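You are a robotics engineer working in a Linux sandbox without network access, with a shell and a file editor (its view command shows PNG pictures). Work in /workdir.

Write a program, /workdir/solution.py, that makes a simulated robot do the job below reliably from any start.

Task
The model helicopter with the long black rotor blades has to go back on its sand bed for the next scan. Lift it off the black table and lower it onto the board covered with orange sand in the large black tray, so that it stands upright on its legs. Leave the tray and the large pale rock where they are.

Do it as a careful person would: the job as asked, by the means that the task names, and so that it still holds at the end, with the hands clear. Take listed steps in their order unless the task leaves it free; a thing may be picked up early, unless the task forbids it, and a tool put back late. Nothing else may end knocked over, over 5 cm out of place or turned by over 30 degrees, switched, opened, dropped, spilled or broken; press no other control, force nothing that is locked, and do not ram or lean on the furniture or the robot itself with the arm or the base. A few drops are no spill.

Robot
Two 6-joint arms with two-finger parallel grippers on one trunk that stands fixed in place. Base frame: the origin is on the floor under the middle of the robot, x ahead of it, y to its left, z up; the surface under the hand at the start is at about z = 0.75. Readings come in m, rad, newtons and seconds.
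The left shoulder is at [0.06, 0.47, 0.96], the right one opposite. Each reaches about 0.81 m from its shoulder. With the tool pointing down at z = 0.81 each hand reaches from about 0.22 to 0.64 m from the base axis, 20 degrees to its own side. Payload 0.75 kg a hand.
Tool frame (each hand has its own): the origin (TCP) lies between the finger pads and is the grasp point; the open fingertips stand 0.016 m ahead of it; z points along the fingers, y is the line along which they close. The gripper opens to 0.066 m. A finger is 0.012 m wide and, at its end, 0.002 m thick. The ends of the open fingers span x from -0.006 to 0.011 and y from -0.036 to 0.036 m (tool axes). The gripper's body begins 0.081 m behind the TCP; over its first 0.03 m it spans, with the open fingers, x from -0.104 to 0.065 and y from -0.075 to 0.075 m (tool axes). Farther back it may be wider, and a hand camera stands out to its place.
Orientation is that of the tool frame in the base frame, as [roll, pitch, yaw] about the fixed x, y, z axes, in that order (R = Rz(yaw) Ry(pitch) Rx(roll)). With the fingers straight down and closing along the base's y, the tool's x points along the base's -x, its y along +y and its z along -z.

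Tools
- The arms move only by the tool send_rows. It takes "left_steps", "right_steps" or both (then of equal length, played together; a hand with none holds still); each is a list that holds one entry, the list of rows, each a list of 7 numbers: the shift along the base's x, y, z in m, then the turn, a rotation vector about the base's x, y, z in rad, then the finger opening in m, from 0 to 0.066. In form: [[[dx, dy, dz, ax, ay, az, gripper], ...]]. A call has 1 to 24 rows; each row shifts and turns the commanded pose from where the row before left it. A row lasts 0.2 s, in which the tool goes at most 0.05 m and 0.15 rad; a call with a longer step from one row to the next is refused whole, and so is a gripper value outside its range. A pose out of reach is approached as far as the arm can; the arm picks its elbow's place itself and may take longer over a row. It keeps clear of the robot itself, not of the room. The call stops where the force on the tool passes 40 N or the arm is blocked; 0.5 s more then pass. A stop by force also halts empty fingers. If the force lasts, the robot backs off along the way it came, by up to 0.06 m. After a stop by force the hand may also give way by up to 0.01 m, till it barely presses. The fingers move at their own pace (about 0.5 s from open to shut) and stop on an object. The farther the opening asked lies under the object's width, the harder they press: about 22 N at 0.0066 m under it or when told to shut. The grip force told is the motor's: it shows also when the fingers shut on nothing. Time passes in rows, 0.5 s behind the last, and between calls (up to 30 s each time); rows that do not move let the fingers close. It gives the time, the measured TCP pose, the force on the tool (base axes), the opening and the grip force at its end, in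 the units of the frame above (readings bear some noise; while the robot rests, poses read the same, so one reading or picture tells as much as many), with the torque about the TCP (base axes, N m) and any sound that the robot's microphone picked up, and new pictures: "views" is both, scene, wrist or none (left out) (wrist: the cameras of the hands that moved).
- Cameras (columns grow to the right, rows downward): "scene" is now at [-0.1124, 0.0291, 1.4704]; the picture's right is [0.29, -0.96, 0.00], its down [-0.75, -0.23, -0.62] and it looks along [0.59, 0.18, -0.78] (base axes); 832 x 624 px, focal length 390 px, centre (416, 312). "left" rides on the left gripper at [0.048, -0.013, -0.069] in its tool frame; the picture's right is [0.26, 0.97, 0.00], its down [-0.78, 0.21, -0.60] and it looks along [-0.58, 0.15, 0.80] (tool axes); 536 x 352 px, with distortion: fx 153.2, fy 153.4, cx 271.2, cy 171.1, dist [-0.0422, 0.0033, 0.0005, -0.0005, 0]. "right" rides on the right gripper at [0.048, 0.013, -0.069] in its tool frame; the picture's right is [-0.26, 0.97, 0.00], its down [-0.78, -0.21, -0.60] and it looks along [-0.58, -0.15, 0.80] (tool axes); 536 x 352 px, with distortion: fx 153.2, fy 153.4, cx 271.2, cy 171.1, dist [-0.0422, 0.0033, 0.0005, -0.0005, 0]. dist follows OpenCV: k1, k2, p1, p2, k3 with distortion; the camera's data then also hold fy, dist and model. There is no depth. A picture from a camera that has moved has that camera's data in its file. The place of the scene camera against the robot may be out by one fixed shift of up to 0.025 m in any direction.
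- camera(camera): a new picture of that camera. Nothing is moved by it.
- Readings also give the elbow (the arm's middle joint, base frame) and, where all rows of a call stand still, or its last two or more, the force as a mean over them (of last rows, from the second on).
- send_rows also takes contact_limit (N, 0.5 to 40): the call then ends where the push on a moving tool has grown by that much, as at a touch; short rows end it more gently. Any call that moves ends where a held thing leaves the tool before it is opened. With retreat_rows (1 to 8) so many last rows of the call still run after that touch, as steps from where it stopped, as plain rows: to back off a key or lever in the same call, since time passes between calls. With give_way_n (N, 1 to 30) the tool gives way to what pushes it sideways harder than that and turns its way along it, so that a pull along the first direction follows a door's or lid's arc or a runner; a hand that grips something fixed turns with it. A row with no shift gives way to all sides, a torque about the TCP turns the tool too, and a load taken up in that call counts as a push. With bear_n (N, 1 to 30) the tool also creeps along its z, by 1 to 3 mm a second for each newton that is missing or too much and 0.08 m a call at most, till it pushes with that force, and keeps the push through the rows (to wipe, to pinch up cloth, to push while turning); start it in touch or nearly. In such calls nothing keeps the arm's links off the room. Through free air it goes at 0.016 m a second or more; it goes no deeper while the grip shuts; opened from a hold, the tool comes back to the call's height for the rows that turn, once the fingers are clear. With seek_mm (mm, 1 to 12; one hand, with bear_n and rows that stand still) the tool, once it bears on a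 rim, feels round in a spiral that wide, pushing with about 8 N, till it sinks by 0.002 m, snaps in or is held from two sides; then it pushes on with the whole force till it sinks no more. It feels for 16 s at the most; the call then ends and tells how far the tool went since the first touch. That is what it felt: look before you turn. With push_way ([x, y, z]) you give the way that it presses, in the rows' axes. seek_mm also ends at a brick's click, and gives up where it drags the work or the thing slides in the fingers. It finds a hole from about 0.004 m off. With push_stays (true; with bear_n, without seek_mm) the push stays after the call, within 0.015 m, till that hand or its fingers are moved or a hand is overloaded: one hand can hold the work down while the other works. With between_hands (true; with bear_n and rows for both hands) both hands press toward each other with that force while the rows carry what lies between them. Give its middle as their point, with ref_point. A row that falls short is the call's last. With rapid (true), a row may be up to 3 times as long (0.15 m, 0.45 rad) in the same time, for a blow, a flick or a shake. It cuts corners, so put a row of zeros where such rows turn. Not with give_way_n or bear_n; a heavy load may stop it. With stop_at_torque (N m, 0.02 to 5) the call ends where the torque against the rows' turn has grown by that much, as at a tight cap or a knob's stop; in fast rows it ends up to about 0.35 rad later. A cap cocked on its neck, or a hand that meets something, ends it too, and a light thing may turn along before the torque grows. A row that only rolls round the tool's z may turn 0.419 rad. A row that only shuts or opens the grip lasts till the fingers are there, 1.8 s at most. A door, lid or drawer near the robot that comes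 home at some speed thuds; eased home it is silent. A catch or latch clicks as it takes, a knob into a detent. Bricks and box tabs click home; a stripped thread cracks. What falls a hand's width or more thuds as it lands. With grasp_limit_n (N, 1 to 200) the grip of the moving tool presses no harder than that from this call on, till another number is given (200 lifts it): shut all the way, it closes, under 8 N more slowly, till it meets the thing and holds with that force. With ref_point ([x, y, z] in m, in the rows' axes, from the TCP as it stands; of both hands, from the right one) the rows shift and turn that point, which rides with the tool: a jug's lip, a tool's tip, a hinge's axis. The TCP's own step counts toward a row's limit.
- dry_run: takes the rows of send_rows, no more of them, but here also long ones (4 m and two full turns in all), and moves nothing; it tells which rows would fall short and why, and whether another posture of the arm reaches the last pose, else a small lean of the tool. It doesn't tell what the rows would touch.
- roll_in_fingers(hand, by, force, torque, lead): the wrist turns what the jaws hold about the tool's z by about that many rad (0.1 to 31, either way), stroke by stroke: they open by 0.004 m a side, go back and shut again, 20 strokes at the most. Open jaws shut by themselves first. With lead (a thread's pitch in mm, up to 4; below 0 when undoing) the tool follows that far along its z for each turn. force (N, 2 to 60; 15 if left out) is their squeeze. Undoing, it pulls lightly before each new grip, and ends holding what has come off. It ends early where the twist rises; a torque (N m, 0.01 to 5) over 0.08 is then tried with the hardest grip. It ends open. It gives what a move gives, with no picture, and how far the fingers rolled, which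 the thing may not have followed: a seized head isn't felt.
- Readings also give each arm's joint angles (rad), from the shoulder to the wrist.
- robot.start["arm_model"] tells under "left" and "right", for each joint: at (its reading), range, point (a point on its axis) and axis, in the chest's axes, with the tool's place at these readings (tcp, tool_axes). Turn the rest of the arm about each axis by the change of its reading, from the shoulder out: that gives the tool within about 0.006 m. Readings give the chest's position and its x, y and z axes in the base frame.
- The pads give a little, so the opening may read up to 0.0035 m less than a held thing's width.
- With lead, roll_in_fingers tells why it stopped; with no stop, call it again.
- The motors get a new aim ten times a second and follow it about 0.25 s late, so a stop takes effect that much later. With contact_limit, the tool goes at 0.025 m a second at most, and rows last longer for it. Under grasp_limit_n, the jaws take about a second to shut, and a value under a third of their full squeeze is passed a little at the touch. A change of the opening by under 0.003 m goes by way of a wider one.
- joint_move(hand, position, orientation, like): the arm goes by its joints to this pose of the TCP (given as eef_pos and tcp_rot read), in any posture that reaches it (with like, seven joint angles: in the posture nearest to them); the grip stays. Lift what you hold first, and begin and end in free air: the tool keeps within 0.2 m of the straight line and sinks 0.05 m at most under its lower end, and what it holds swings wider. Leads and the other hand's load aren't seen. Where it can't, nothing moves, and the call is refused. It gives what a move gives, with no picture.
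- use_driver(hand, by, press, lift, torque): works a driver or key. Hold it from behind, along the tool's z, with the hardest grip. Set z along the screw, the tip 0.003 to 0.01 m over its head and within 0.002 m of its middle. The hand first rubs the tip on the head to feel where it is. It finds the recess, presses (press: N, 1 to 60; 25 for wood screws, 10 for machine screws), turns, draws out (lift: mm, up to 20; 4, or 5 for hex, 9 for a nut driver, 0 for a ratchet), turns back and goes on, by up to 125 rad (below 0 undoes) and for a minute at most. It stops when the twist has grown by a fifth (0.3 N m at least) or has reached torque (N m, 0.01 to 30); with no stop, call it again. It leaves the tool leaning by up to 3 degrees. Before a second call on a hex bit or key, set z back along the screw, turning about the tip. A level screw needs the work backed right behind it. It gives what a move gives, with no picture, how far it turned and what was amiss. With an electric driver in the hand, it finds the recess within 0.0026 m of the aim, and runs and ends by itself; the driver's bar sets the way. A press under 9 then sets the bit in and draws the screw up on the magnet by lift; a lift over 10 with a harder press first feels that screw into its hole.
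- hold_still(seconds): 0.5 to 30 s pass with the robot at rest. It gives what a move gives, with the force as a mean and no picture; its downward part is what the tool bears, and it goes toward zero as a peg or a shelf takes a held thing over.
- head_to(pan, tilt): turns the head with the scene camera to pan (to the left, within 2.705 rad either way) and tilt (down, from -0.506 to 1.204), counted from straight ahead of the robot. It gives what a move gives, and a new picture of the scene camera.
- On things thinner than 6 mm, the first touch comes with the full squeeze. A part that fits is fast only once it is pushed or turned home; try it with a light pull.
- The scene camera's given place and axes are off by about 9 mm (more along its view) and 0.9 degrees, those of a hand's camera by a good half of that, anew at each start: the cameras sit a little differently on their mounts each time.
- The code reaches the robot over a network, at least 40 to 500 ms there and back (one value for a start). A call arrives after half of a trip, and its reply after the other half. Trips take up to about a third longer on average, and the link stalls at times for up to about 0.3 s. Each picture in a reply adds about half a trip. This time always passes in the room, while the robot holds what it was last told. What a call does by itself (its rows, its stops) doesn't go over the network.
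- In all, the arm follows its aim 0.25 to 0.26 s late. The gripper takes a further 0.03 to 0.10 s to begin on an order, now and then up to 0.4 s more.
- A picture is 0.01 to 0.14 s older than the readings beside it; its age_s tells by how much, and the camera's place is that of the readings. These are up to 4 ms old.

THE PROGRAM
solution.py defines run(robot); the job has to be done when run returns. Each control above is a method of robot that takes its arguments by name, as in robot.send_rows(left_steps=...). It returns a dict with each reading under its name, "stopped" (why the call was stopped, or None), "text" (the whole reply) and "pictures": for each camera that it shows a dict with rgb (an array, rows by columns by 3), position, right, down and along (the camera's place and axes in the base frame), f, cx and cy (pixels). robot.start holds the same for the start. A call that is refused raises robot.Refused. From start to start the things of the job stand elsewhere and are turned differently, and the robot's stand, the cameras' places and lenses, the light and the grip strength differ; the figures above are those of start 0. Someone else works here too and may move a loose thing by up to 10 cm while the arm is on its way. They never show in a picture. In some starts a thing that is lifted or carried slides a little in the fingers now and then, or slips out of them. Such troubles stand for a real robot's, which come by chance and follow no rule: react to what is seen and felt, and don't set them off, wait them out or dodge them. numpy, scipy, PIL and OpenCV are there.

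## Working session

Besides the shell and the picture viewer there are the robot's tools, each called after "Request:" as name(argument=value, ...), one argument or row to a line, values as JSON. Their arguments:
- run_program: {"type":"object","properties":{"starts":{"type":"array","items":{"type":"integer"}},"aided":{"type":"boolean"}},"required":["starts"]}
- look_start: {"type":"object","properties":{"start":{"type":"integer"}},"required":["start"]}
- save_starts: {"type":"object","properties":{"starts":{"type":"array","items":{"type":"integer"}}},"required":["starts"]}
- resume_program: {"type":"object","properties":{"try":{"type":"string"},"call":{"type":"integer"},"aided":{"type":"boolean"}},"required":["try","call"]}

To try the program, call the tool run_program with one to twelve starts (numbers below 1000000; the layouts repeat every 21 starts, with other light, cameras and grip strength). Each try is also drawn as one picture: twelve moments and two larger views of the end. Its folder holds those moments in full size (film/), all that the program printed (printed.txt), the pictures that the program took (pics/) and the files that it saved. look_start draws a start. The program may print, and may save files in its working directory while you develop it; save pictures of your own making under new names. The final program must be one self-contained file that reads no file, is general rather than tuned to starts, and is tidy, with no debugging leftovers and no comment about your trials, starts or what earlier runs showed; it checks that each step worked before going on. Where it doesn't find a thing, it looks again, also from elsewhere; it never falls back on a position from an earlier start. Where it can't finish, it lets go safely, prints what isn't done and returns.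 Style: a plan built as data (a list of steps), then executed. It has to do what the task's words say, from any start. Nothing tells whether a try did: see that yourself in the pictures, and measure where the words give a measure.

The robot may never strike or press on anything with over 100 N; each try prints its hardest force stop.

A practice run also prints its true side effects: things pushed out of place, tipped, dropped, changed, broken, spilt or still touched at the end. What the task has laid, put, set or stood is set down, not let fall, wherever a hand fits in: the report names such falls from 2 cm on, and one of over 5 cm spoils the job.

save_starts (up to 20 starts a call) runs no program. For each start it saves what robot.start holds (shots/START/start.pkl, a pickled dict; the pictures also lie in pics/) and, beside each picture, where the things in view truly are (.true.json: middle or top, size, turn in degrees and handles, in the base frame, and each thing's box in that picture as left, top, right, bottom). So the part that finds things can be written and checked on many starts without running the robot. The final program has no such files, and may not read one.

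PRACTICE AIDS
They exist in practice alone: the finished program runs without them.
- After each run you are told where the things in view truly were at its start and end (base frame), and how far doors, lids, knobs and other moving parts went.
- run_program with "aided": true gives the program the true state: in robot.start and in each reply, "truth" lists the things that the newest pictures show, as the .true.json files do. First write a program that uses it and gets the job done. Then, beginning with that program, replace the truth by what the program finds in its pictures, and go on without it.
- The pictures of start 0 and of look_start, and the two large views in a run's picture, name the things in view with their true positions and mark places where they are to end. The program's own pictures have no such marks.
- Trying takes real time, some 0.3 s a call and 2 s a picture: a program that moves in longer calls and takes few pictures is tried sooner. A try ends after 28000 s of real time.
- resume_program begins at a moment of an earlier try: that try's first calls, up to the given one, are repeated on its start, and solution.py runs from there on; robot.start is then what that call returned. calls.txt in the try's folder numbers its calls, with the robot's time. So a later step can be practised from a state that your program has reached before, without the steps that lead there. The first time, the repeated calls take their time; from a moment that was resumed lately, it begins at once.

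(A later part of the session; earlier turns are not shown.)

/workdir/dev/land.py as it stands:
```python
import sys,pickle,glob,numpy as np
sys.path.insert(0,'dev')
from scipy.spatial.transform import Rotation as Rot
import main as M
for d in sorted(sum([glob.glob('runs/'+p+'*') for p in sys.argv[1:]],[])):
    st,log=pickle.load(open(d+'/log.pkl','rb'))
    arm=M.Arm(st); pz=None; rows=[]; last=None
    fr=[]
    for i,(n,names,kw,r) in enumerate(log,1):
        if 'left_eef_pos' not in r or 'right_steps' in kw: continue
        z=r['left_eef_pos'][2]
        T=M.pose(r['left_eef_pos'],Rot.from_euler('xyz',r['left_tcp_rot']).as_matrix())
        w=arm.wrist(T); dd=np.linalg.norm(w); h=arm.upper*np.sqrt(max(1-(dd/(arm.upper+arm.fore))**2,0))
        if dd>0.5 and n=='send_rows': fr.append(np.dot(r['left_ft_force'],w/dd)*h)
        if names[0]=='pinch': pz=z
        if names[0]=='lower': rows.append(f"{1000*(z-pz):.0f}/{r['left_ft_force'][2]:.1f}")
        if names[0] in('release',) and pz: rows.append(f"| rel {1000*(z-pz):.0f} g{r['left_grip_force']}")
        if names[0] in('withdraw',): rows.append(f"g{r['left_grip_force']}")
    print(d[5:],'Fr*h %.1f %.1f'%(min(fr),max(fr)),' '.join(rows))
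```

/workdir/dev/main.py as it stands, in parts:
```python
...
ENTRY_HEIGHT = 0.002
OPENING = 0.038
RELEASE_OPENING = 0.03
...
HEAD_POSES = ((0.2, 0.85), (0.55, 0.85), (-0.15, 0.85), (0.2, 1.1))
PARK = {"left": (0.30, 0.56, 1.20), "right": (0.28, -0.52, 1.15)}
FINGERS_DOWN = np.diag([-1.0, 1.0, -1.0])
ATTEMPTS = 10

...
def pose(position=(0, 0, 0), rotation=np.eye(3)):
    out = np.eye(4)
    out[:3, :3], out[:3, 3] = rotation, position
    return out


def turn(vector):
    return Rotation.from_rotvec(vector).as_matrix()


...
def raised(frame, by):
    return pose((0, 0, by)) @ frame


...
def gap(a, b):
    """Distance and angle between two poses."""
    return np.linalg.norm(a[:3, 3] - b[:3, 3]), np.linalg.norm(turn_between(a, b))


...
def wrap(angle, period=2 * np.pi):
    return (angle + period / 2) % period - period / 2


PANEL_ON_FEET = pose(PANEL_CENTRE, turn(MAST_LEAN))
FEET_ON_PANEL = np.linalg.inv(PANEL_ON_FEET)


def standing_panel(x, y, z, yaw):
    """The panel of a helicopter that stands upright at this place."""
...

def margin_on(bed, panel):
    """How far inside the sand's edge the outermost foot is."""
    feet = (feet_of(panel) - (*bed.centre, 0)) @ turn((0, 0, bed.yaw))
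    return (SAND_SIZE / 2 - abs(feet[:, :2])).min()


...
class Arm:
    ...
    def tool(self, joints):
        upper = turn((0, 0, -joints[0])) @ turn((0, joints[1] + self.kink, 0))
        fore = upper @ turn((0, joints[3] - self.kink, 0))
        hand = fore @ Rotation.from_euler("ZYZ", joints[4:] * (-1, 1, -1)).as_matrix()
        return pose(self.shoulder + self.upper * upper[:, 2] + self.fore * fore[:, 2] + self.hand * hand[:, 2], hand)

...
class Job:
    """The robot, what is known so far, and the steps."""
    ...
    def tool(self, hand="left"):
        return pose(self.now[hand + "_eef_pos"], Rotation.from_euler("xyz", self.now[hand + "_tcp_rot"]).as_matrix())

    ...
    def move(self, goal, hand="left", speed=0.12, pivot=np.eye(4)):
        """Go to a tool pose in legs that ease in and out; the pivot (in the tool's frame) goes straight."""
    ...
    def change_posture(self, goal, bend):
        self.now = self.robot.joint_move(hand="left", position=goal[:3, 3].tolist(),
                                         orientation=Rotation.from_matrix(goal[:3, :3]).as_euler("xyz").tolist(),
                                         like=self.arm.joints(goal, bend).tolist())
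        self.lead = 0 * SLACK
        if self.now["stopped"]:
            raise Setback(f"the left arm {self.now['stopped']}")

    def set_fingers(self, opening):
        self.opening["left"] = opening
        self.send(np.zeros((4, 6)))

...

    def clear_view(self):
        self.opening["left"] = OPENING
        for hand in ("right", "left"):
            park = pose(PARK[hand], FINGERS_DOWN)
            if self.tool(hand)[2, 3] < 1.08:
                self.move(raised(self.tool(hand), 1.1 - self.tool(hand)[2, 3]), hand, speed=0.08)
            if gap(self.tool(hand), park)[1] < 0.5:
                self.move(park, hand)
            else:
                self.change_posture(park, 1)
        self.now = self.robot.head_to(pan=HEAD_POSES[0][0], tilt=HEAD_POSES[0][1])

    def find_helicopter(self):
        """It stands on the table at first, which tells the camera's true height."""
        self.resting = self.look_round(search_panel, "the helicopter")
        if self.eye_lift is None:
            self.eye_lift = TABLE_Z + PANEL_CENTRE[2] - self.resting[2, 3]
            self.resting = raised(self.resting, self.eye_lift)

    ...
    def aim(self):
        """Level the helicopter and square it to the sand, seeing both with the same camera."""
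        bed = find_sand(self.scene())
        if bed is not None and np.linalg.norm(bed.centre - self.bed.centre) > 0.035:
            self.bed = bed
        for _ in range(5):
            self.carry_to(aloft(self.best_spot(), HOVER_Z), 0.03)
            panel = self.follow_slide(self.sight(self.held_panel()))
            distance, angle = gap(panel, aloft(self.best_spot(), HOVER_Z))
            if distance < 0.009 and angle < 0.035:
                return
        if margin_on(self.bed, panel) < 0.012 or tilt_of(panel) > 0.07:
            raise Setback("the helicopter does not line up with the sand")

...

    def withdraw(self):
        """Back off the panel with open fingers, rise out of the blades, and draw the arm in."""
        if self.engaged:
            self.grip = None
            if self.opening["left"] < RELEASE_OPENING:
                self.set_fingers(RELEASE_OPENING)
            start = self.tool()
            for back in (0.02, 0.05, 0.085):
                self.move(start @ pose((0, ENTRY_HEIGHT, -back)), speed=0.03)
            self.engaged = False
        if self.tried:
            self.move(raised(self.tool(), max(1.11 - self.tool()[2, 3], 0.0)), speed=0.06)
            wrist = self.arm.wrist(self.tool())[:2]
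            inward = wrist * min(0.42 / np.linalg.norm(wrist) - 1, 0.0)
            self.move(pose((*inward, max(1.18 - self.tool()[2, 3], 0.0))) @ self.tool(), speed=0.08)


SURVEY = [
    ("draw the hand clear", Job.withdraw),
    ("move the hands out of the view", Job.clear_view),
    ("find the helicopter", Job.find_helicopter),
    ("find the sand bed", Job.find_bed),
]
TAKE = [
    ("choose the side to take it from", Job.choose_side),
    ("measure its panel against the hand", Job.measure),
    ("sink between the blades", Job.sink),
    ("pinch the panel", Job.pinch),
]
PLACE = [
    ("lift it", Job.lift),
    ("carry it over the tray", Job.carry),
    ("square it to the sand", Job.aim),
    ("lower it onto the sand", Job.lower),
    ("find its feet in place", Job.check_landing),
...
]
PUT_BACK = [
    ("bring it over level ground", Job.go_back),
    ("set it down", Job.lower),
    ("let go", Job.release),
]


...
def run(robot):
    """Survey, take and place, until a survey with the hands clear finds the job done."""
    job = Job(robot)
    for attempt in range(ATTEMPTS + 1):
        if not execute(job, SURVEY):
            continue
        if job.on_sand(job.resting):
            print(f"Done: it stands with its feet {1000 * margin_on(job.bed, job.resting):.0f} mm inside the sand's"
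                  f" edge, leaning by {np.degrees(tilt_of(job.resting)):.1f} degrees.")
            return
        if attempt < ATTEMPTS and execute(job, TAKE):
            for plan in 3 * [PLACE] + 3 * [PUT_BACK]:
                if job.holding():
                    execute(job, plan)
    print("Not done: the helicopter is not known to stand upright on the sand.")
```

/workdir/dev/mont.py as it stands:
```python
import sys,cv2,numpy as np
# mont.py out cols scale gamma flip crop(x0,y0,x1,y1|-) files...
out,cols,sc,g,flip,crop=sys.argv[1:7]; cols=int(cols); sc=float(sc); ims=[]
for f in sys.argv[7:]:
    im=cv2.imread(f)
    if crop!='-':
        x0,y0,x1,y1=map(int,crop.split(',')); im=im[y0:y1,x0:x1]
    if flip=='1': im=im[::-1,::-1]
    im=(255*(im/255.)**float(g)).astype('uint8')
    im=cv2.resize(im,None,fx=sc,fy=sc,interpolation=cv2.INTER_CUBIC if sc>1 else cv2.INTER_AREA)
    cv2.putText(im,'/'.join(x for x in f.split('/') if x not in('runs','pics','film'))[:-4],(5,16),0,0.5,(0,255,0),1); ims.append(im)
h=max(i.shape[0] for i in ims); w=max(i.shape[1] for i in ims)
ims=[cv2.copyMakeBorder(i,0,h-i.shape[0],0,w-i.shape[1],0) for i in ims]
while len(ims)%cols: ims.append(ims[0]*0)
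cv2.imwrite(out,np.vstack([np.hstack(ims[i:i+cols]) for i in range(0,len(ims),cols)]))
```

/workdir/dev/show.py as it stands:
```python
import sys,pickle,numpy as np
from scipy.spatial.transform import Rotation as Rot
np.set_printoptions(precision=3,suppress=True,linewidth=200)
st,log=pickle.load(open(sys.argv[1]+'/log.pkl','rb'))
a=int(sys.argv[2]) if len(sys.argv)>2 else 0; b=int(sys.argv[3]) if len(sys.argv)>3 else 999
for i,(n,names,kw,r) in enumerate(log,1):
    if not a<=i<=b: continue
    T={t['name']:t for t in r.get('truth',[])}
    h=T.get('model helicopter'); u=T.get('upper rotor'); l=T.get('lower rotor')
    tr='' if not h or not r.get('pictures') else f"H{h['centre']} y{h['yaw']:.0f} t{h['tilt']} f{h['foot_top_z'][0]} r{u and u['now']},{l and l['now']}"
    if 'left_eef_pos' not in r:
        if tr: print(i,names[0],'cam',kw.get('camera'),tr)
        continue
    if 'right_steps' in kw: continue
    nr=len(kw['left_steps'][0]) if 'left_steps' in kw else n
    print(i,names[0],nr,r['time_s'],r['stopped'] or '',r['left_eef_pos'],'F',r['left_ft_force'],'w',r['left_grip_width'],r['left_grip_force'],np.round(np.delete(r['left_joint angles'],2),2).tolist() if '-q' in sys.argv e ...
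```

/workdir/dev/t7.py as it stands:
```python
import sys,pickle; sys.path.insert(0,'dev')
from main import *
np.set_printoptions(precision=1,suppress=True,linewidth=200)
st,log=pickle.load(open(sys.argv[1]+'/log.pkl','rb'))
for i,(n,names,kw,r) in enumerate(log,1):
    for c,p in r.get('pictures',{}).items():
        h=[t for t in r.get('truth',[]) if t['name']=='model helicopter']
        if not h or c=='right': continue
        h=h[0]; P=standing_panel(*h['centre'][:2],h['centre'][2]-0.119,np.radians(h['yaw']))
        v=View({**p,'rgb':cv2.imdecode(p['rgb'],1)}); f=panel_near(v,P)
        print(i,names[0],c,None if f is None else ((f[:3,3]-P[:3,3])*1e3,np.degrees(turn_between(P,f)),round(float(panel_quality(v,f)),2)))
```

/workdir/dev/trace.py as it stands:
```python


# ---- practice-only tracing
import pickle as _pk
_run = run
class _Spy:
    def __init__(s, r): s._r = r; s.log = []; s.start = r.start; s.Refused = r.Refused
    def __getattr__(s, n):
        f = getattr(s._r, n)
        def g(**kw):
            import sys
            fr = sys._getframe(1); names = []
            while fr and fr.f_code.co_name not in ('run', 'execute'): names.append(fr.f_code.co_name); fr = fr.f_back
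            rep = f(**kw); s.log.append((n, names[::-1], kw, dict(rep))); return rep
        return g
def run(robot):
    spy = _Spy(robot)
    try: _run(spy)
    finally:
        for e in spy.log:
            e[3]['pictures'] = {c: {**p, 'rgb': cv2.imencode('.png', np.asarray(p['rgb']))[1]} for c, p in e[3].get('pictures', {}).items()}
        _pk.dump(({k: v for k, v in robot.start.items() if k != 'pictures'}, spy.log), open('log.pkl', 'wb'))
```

```bash
cd /workdir && python - <<'E'
s=open('dev/main.py').read()
def rep(a,b,n=1):
    global s
    assert s.count(a)==n,(a,s.count(a))
    s=s.replace(a,b)
a=s.index("    def withdraw(self)"); b=s.index("\n\nSURVEY = [")
s=s[:a].rstrip()+"\n"+s[b:]
a=s.index("    def clear_view(self)"); b=s.index("    def find_helicopter")
s=s[:a]+'''    def withdraw(self):
        """Back off the panel with open fingers, and rise out of the blades."""
        if self.engaged:
            self.grip = None
            if self.opening["left"] < RELEASE_OPENING:
                self.set_fingers(RELEASE_OPENING)
            start = self.tool()
            for back in (0.02, 0.05, 0.085):
                self.move(start @ pose((0, ENTRY_HEIGHT, -back)), speed=0.03)
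            self.engaged = False
        if self.tool()[2, 3] < 1.09:
            self.move(raised(self.tool(), 1.11 - self.tool()[2, 3]), speed=0.06)

    def clear_view(self):
        """Park both hands; the left one is drawn in and up before its wrist swings round."""
        self.opening["left"] = OPENING
        if gap(self.tool("right"), PARK["right"])[0] > 0.05:
            self.move(PARK["right"], "right")
        if gap(self.tool(), PARK["left"])[1] < 0.5:
            self.move(PARK["left"])
        else:
            wrist = self.arm.wrist(self.tool())[:2]
            inward = wrist * min(0.42 / np.linalg.norm(wrist) - 1, 0.0)
            self.move(pose((*inward, max(1.18 - self.tool()[2, 3], 0.0))) @ self.tool(), speed=0.08)
            self.change_posture(PARK["left"], 1)
        self.now = self.robot.head_to(pan=HEAD_POSES[0][0], tilt=HEAD_POSES[0][1])

'''+s[b:]
rep('''PARK = {"left": (0.30, 0.56, 1.20), "right": (0.28, -0.52, 1.15)}
FINGERS_DOWN = np.diag([-1.0, 1.0, -1.0])
''','')
rep('''FEET_ON_PANEL = np.linalg.inv(PANEL_ON_FEET)
''','''FEET_ON_PANEL = np.linalg.inv(PANEL_ON_FEET)
FINGERS_DOWN = np.diag([-1.0, 1.0, -1.0])
PARK = {"left": pose((0.30, 0.56, 1.20), FINGERS_DOWN), "right": pose((0.28, -0.52, 1.15), FINGERS_DOWN)}
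''')
rep('''        if bed is not None and np.linalg.norm(bed.centre - self.bed.centre) > 0.035:
            self.bed = bed
''','''        if bed is not None and has_shifted(bed, self.bed):
            self.bed = bed
''')
rep('''def margin_on(bed, panel):''','''def has_shifted(bed, before):
    """Whether two sightings of the sand differ by more than an arm in front of it explains."""
    along, across, _ = (*(bed.centre - before.centre), 0) @ turn((0, 0, before.yaw))
    return abs(along) > 0.03 or abs(across) > 0.012 or abs(wrap(bed.yaw - before.yaw, np.pi)) > 0.05


def margin_on(bed, panel):''')
rep("3 * [PLACE] + 3 * [PUT_BACK]","3 * [PLACE] + 2 * [PUT_BACK] + 2 * [SET_DOWN]")
rep('''PUT_BACK = [
    ("bring it over level ground", Job.go_back),
    ("set it down", Job.lower),
    ("let go", Job.release),
]
''','''SET_DOWN = [
    ("set it down", Job.lower),
    ("let go", Job.release),
]
PUT_BACK = [("bring it over level ground", Job.go_back)] + SET_DOWN
''')
open('dev/main.py','w').write(s)
E
cat dev/main.py dev/trace.py > solution.py; python -c "import solution"
```

```text
(no output)
```

Request:
run_program(
  starts=[19,15,17,18],
  aided=true,
)

```text
start 19: the program ran to its end; ended at 97 s after 50 calls; force stops 0; side effects: none; picture: runs/009_start19/film.png
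truly, at the start (base frame, m): model helicopter middle [0.422, 0.323, 0.869], turned -52.0 degrees; sandy wooden board top [0.557, -0.094, 0.767], turned -91.0 degrees; upper rotor middle [0.433, 0.323, 0.927], turned to 0.0 degrees (shut 0.0, open 360.0); lower rotor middle [0.429, 0.323, 0.897], turned to -0.0 degrees (shut 0.0, open 360.0); tape strip middle [0.28, 0.024, 0.75], turned -90.0 degrees; lens flap middle [0.299, -0.341, 0.9], turned to 170.0 degrees (shut 0.0, open 170.0); tape strip middle [0.363, 0.117, 0.75], turned 0.0 degrees; wooden board middle [0.557, -0.094, 0.768], turned -91.0 degrees; black tray middle [0.557, -0.094, 0.772], turned -91.0 degrees; zoom ring middle [0.308, -0.39, 0.8], turned to 0.0 degrees (shut 0.0, open 70.0); shutter button middle [0.35, -0.425, 0.839], slid to -0.0 (shut 0.0, open 0.002)
truly, at the end (base frame, m): model helicopter middle [0.549, -0.085, 0.893], turned -88.0 degrees; sandy wooden board top [0.557, -0.094, 0.767], turned -91.0 degrees; lens flap middle [0.299, -0.341, 0.9], turned to 170.0 degrees (shut 0.0, open 170.0); mode dial middle [0.28, -0.462, 0.844], turned to 0.0 degrees (shut 0.0, open 120.0); camera power switch middle [0.358, -0.461, 0.843], slid to 0.0 (shut 0.0, open 0.01); shutter button middle [0.35, -0.425, 0.839], slid to -0.0 (shut 0.0, open 0.002); battery lid middle [0.382, -0.43, 0.827], turned to -0.0 degrees (shut 0.0, open 110.0); camera middle [0.326, -0.412, 0.804], turned -170.0 degrees; zoom ring middle [0.308, -0.39, 0.8], turned to 0.0 degrees (shut 0.0, open 70.0); battery lid latch middle [0.404, -0.419, 0.806], slid to 0.0 (shut 0.0, open 0.014)
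truly, parts that move: upper rotor turns from 0 (shut) to 360 (open) degrees: 0 at the start, -2.1 to 0 on the way, -1.9 at the end; lower rotor turns from 0 (shut) to 360 (open) degrees: -0 at the start, -0 to 2.1 on the way, 2 at the end; lens flap turns from 0 (shut) to 170 (open) degrees: 170 at the start, 170 to 170 on the way, 170 at the end; zoom ring turns from 0 (shut) to 70 (open) degrees: 0 at the start, 0 to 0 on the way, 0 at the end; shutter button slides from 0 (shut) to 2 (open) mm: -0 at the start, -0 to -0 on the way, -0 at the end; mode dial turns from 0 (shut) to 120 (open) degrees: 0 at the start, 0 to 0 on the way, 0 at the end; camera power switch slides from 0 (shut) to 10 (open) mm: 0 at the start, 0 to 0 on the way, 0 at the end; battery lid turns from 0 (shut) to 110 (open) degrees: -0 at the start, -0 to -0 on the way, -0 at the end
Done: it stands with its feet 25 mm inside the sand's edge, leaning by 0.9 degrees.

start 15: the program ran to its end; ended at 99 s after 52 calls; force stops 0; side effects: none; picture: runs/009_start15/film.png
truly, at the start (base frame, m): model helicopter middle [0.557, 0.335, 0.869], turned 132.0 degrees; sandy wooden board top [0.557, -0.094, 0.767], turned -91.0 degrees; upper rotor middle [0.546, 0.334, 0.927], turned to 0.0 degrees (shut 0.0, open 360.0); lower rotor middle [0.55, 0.335, 0.897], turned to -0.0 degrees (shut 0.0, open 360.0); tape strip middle [0.279, 0.025, 0.75], turned -90.0 degrees; tape strip middle [0.363, 0.117, 0.75], turned 0.0 degrees; lens flap middle [0.299, -0.341, 0.9], turned to 170.0 degrees (shut 0.0, open 170.0); wooden board middle [0.557, -0.094, 0.768], turned -91.0 degrees; black tray middle [0.557, -0.094, 0.772], turned -91.0 degrees; zoom ring middle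 [0.308, -0.39, 0.8], turned to 0.0 degrees (shut 0.0, open 70.0); shutter button middle [0.35, -0.425, 0.839], slid to -0.0 (shut 0.0, open 0.002); battery lid middle [0.383, -0.43, 0.827], turned to -0.0 degrees (shut 0.0, open 110.0); battery lid latch middle [0.404, -0.419, 0.806], slid to 0.0 (shut 0.0, open 0.014); camera middle [0.326, -0.412, 0.804], turned -170.0 degrees; camera power switch middle [0.358, -0.46, 0.843], slid to 0.0 (shut 0.0, open 0.01); mode dial middle [0.28, -0.462, 0.844], turned to 0.0 degrees (shut 0.0, open 120.0)
truly, at the end (base frame, m): model helicopter middle [0.562, -0.094, 0.893], turned 90.0 degrees; sandy wooden board top [0.557, -0.094, 0.767], turned -91.0 degrees; lens flap middle [0.299, -0.341, 0.9], turned to 170.0 degrees (shut 0.0, open 170.0); mode dial middle [0.28, -0.462, 0.844], turned to 0.0 degrees (shut 0.0, open 120.0); camera power switch middle [0.358, -0.46, 0.843], slid to 0.0 (shut 0.0, open 0.01); shutter button middle [0.35, -0.425, 0.839], slid to -0.0 (shut 0.0, open 0.002); battery lid middle [0.383, -0.43, 0.827], turned to -0.0 degrees (shut 0.0, open 110.0); camera middle [0.326, -0.412, 0.804], turned -170.0 degrees; zoom ring middle [0.308, -0.39, 0.8], turned to 0.0 degrees (shut 0.0, open 70.0); battery lid latch middle [0.404, -0.419, 0.806], slid to 0.0 (shut 0.0, open 0.014)
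truly, parts that move: upper rotor turns from 0 (shut) to 360 (open) degrees: 0 at the start, -2.3 to 0 on the way, -2.1 at the end; lower rotor turns from 0 (shut) to 360 (open) degrees: -0 at the start, -0 to 2.3 on the way, 2.2 at the end; lens flap turns from 0 (shut) to 170 (open) degrees: 170 at the start, 170 to 170 on the way, 170 at the end; zoom ring turns from 0 (shut) to 70 (open) degrees: 0 at the start, 0 to 0 on the way, 0 at the end; shutter button slides from 0 (shut) to 2 (open) mm: -0 at the start, -0 to -0 on the way, -0 at the end; battery lid turns from 0 (shut) to 110 (open) degrees: -0 at the start, -0 to -0 on the way, -0 at the end; battery lid latch slides from 0 (shut) to 14 (open) mm: 0 at the start, 0 to 0 on the way, 0 at the end; camera power switch slides from 0 (shut) to 10 (open) mm: 0 at the start, 0 to 0 on the way, 0 at the end
Done: it stands with its feet 38 mm inside the sand's edge, leaning by 1.3 degrees.

start 17: the program ran to its end; ended at 94 s after 52 calls; force stops 0; side effects: none; picture: runs/009_start17/film.png
truly, at the start (base frame, m): model helicopter middle [0.432, 0.343, 0.869], turned 174.0 degrees; sandy wooden board top [0.557, -0.044, 0.767], turned -91.0 degrees; upper rotor middle [0.424, 0.335, 0.927], turned to 0.0 degrees (shut 0.0, open 360.0); lower rotor middle [0.427, 0.338, 0.897], turned to -0.0 degrees (shut 0.0, open 360.0); rotor switch middle [0.434, 0.317, 0.869], slid to 0.0 (shut 0.0, open 0.012); tape strip middle [0.279, 0.075, 0.75], turned -90.0 degrees; lens flap middle [0.299, -0.291, 0.9], turned to 170.0 degrees (shut 0.0, open 170.0); tape strip middle [0.363, 0.167, 0.75], turned 0.0 degrees; wooden board middle [0.557, -0.044, 0.768], turned -91.0 degrees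; black tray middle [0.557, -0.044, 0.772], turned -91.0 degrees; zoom ring middle [0.308, -0.34, 0.8], turned to 0.0 degrees (shut 0.0, open 70.0); shutter button middle [0.35, -0.375, 0.839], slid to -0.0 (shut 0.0, open 0.002); battery lid middle [0.383, -0.38, 0.827], turned to -0.0 degrees (shut 0.0, open 110.0); battery lid latch middle [0.404, -0.369, 0.806], slid to 0.0 (shut 0.0, open 0.014); camera middle [0.326, -0.362, 0.804], turned -170.0 degrees; camera power switch middle [0.358, -0.41, 0.843], slid to 0.0 (shut 0.0, open 0.01)
truly, at the end (base frame, m): model helicopter middle [0.561, -0.044, 0.893], turned 180.0 degrees; sandy wooden board top [0.557, -0.044, 0.767], turned -91.0 degrees; mode dial middle [0.28, -0.412, 0.844], turned to 0.0 degrees (shut 0.0, open 120.0); camera power switch middle [0.358, -0.41, 0.843], slid to 0.0 (shut 0.0, open 0.01); lens flap middle [0.299, -0.291, 0.9], turned to 170.0 degrees (shut 0.0, open 170.0); shutter button middle [0.35, -0.375, 0.839], slid to -0.0 (shut 0.0, open 0.002); battery lid middle [0.383, -0.38, 0.827], turned to -0.0 degrees (shut 0.0, open 110.0); camera middle [0.326, -0.362, 0.804], turned -170.0 degrees; zoom ring middle [0.308, -0.34, 0.8], turned to 0.0 degrees (shut 0.0, open 70.0)
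truly, parts that move: upper rotor turns from 0 (shut) to 360 (open) degrees: 0 at the start, -0.7 to 0 on the way, -0.6 at the end; lower rotor turns from 0 (shut) to 360 (open) degrees: -0 at the start, -0 to 0.6 on the way, 0.5 at the end; rotor switch slides from 0 (shut) to 12 (open) mm: 0 at the start, 0 to 0 on the way, 0 at the end; lens flap turns from 0 (shut) to 170 (open) degrees: 170 at the start, 170 to 170 on the way, 170 at the end; zoom ring turns from 0 (shut) to 70 (open) degrees: 0 at the start, 0 to 0 on the way, 0 at the end; shutter button slides from 0 (shut) to 2 (open) mm: -0 at the start, -0 to -0 on the way, -0 at the end; battery lid turns from 0 (shut) to 110 (open) degrees: -0 at the start, -0 to -0 on the way, -0 at the end; battery lid latch slides from 0 (shut) to 14 (open) mm: 0 at the start, 0 to 0 on the way, 0 at the end
Done: it stands with its feet 39 mm inside the sand's edge, leaning by 1.5 degrees.

start 18: the program ran to its end; ended at 95 s after 51 calls; force stops 0; side effects: none; picture: runs/009_start18/film.png
truly, at the start (base frame, m): model helicopter middle [0.446, 0.316, 0.87], turned -176.0 degrees; sandy wooden board top [0.557, -0.044, 0.767], turned -91.0 degrees; upper rotor middle [0.44, 0.307, 0.928], turned to -0.2 degrees (shut 0.0, open 360.0); lower rotor middle [0.442, 0.31, 0.897], turned to -0.3 degrees (shut 0.0, open 360.0); camera power switch middle [0.358, -0.41, 0.843], slid to 0.0 (shut 0.0, open 0.01); shutter button middle [0.35, -0.375, 0.839], slid to -0.0 (shut 0.0, open 0.002); battery lid middle [0.383, -0.38, 0.827], turned to -0.0 degrees (shut 0.0, open 110.0); mode dial middle [0.28, -0.412, 0.844], turned to 0.0 degrees (shut 0.0, open 120.0); lens flap middle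 [0.299, -0.291, 0.9], turned to 170.0 degrees (shut 0.0, open 170.0); battery lid latch middle [0.404, -0.369, 0.806], slid to 0.0 (shut 0.0, open 0.014); camera middle [0.326, -0.362, 0.804], turned -170.0 degrees; zoom ring middle [0.308, -0.34, 0.8], turned to 0.0 degrees (shut 0.0, open 70.0); tape strip middle [0.363, 0.167, 0.75], turned 0.0 degrees; tape strip middle [0.28, 0.074, 0.75], turned -90.0 degrees; large rock middle [0.7, -0.373, 0.783], turned -90.0 degrees
truly, at the end (base frame, m): model helicopter middle [0.574, -0.047, 0.893], turned -179.0 degrees; sandy wooden board top [0.557, -0.044, 0.767], turned -91.0 degrees; mode dial middle [0.28, -0.412, 0.844], turned to 0.0 degrees (shut 0.0, open 120.0); camera power switch middle [0.358, -0.41, 0.843], slid to 0.0 (shut 0.0, open 0.01); lens flap middle [0.299, -0.291, 0.9], turned to 170.0 degrees (shut 0.0, open 170.0); shutter button middle [0.35, -0.375, 0.839], slid to -0.0 (shut 0.0, open 0.002); battery lid middle [0.383, -0.38, 0.827], turned to -0.0 degrees (shut 0.0, open 110.0); camera middle [0.326, -0.362, 0.804], turned -170.0 degrees; zoom ring middle [0.308, -0.34, 0.8], turned to 0.0 degrees (shut 0.0, open 70.0)
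truly, parts that move: upper rotor turns from 0 (shut) to 360 (open) degrees: -0.2 at the start, -26.3 to -0.2 on the way, -23.9 at the end; lower rotor turns from 0 (shut) to 360 (open) degrees: -0.3 at the start, -22.9 to -0.3 on the way, -20.8 at the end; camera power switch slides from 0 (shut) to 10 (open) mm: 0 at the start, 0 to 0 on the way, 0 at the end; shutter button slides from 0 (shut) to 2 (open) mm: -0 at the start, -0 to -0 on the way, -0 at the end; battery lid turns from 0 (shut) to 110 (open) degrees: -0 at the start, -0 to -0 on the way, -0 at the end; mode dial turns from 0 (shut) to 120 (open) degrees: 0 at the start, 0 to 0 on the way, 0 at the end; lens flap turns from 0 (shut) to 170 (open) degrees: 170 at the start, 170 to 170 on the way, 170 at the end; battery lid latch slides from 0 (shut) to 14 (open) mm: 0 at the start, 0 to 0 on the way, 0 at the end
Done: it stands with its feet 38 mm inside the sand's edge, leaning by 0.4 degrees.
```

```bash
cd /workdir && python dev/land.py 009; python dev/show.py runs/009_start18 1 24 | cut -c1-200; python dev/t7.py runs/009_start18 | head -8
```

```text
009_start15 Fr*h -3.1 3.7 g0.1 52/2.6 45/1.3 41/2.6 34/2.9 28/2.3 25/4.1 23/5.2 22/6.9 22/2.2 | rel 22 g0.0 g0.1 g0.1 g0.1 g0.1 g0.0
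009_start17 Fr*h -3.0 3.3 g0.0 54/1.5 48/1.8 41/1.9 36/1.1 29/2.1 25/2.5 23/4.5 21/5.8 19/7.5 18/3.2 | rel 18 g0.0 g0.1 g0.1 g0.1 g0.1
009_start18 Fr*h -3.5 3.6 g0.1 39/3.1 34/2.2 26/2.5 21/2.1 17/2.9 15/4.1 14/6.3 13/0.7 | rel 13 g0.1 g0.1 g0.1 g0.1 g0.1
009_start19 Fr*h -2.9 3.5 49/0.9 45/1.6 40/2.0 34/0.9 28/1.6 22/2.9 22/4.3 20/5.3 18/7.0 17/3.2 | rel 18 g0.1 g0.1 g0.0 g0.0 g0.1 g0.1
1 withdraw 10 2.7  [0.4165, 0.3514, 1.1068] F [-15.1, 4.7, -12.7] w 0.0378 0.1  
3 clear_view 12 8.3  [0.2979, 0.5605, 1.2076] F [-0.7, -2.4, -10.9] w 0.0378 0.0  
4 clear_view head_to 9.5  [0.2977, 0.5607, 1.208] F [-1.0, -1.4, -9.8] w 0.0378 0.1  H[0.446, 0.316, 0.87] y-176 t0 f0.75 r-0.2,-0.3
5 find_helicopter cam scene H[0.446, 0.316, 0.87] y-176 t0 f0.75 r-0.2,-0.3
6 find_bed cam scene H[0.446, 0.316, 0.87] y-176 t0 f0.75 r-0.2,-0.3
7 measure joint_move 18.1  [0.4019, 0.4015, 1.1312] F [1.5, 0.5, 5.4] w 0.0378 0.1  
8 measure 5 19.8  [0.4364, 0.4152, 1.0902] F [-12.8, -3.2, -1.0] w 0.0378 0.0  
9 measure cam left H[0.446, 0.316, 0.87] y-176 t0 f0.75 r-0.2,-0.3
10 measure 4 27.7  [0.4012, 0.4034, 1.0956] F [13.4, 2.7, -2.0] w 0.0378 0.1  
11 measure cam left H[0.446, 0.316, 0.87] y-176 t0 f0.75 r-0.2,-0.3
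12 measure 4 29.9  [0.4204, 0.3961, 1.0887] F [-13.0, -3.3, -2.0] w 0.0378 0.0  
13 measure cam left H[0.446, 0.316, 0.87] y-176 t0 f0.75 r-0.2,-0.3
14 measure cam scene H[0.446, 0.316, 0.87] y-176 t0 f0.75 r-0.2,-0.3
15 sink 10 34.0  [0.3958, 0.3962, 0.9856] F [3.9, 0.9, 5.0] w 0.0378 0.0  
16 sink 2 35.1  [0.4001, 0.4003, 0.9822] F [-8.6, -3.1, 3.5] w 0.0378 0.0  
17 sink cam scene H[0.446, 0.316, 0.87] y-176 t0 f0.75 r-0.2,-0.3
18 pinch 10 38.5  [0.4128, 0.332, 0.9781] F [11.9, 4.4, -7.5] w 0.0378 0.0  
19 pinch cam scene H[0.446, 0.316, 0.87] y-176 t0 f0.75 r-0.2,-0.3
20 pinch 4 42.5  [0.4118, 0.3316, 0.9771] F [7.9, 2.7, -0.9] w 0.0028 20.6  
21 lift 12 45.6  [0.4154, 0.3325, 1.054] F [0.7, -2.2, -14.4] w 0.0028 21.0  
22 lift 2 46.7  [0.4109, 0.3316, 1.0573] F [15.0, 1.7, -7.3] w 0.0028 20.8  
23 lift cam scene H[0.438, 0.314, 0.96] y-178 t2 f0.836 r-26.2,-22.9
24 carry 12 50.6  [0.4541, 0.2153, 1.0472] F [-14.2, 5.1, -3.3] w 0.0028 21.2  
4 clear_view scene (array([  7.2,   8.4, -14.2]), array([-0.6, -0. , -0. ]), 0.97)
5 find_helicopter scene (array([  7.4,   8.4, -14.5]), array([-0.6, -0.1, -0. ]), 0.97)
6 find_bed scene (array([  7.3,   8.4, -14.4]), array([-0.6, -0.1, -0.1]), 0.97)
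9 measure left None
11 measure left (array([-23.6,  -5.3, -10.9]), array([ 2.1,  4.3, -2.9]), 0.97)
13 measure left (array([-21. ,  -3.8,  -9.8]), array([ 2.5,  4.3, -2.6]), 0.97)
14 measure scene (array([  7.7,   8.6, -14.8]), array([-0.5, -0.1, -0. ]), 0.97)
17 sink scene (array([  7.3,   8.4, -14.5]), array([-0.6, -0.1, -0.1]), 0.97)
```

View /workdir/runs/009_start18/film.png

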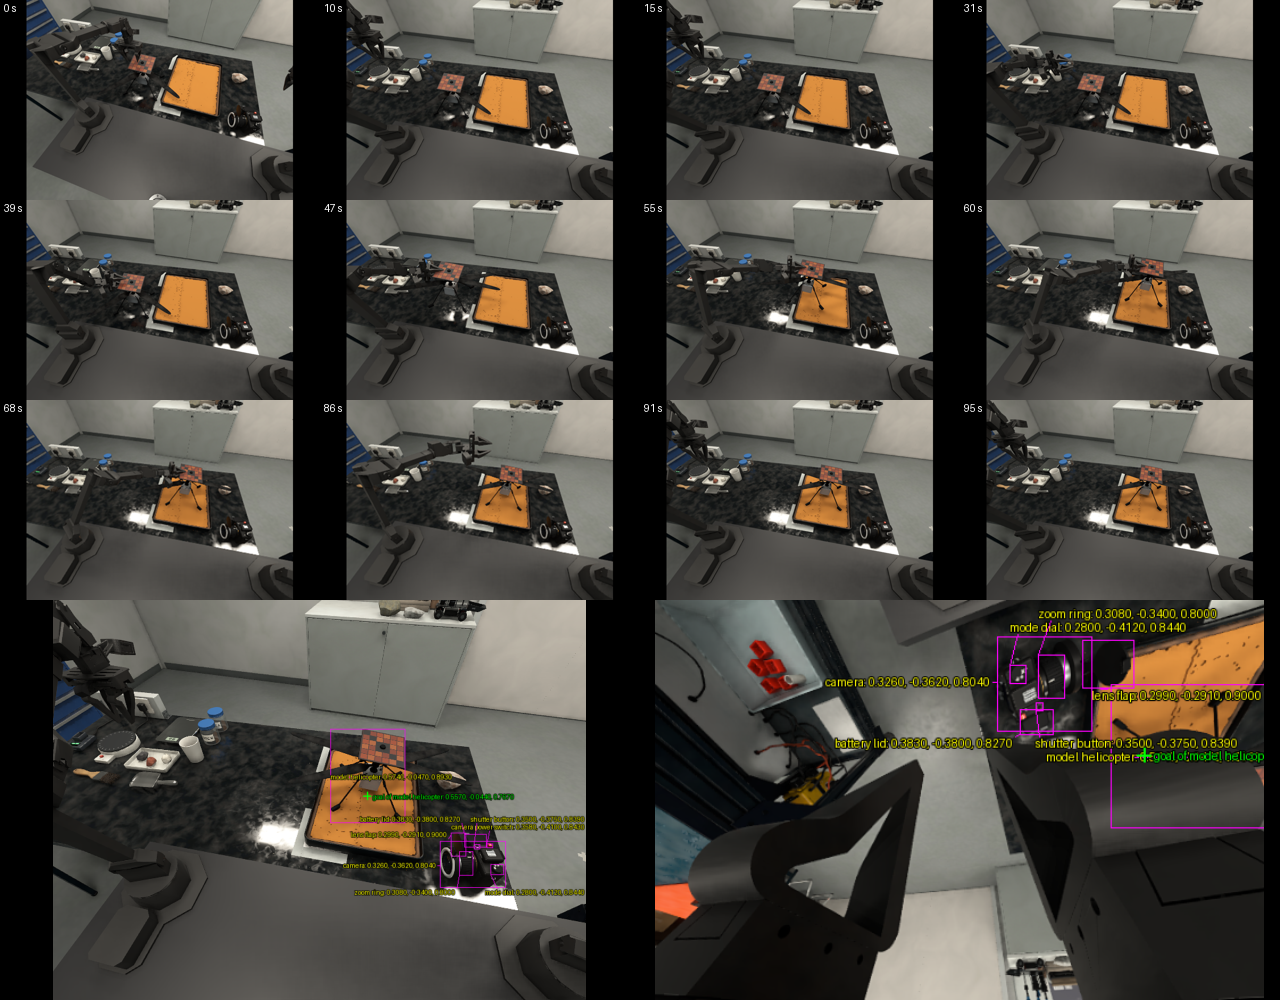

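```bash
cd /workdir/runs/009_start18/pics && ls | grep png | tr '\n' ' '; F=$(ls *scene.png | sed -n '5,9p'); echo $F; python ../../../dev/mont.py /workdir/pics/m.png 2 1.6 0.5 0 0,100,480,400 $(ls *scene.png | sed -n '6,9p')
```

```text
000_left.png 000_right.png 000_scene.png 005_scene.png 006_scene.png 007_scene.png 011_left.png 014_left.png 016_left.png 017_scene.png 020_scene.png 022_scene.png 027_scene.png 029_scene.png 031_scene.png 033_scene.png 034_scene.png 036_scene.png 046_scene.png 056_scene.png 057_scene.png 058_scene.png 017_scene.png 020_scene.png 022_scene.png 027_scene.png 029_scene.png
```

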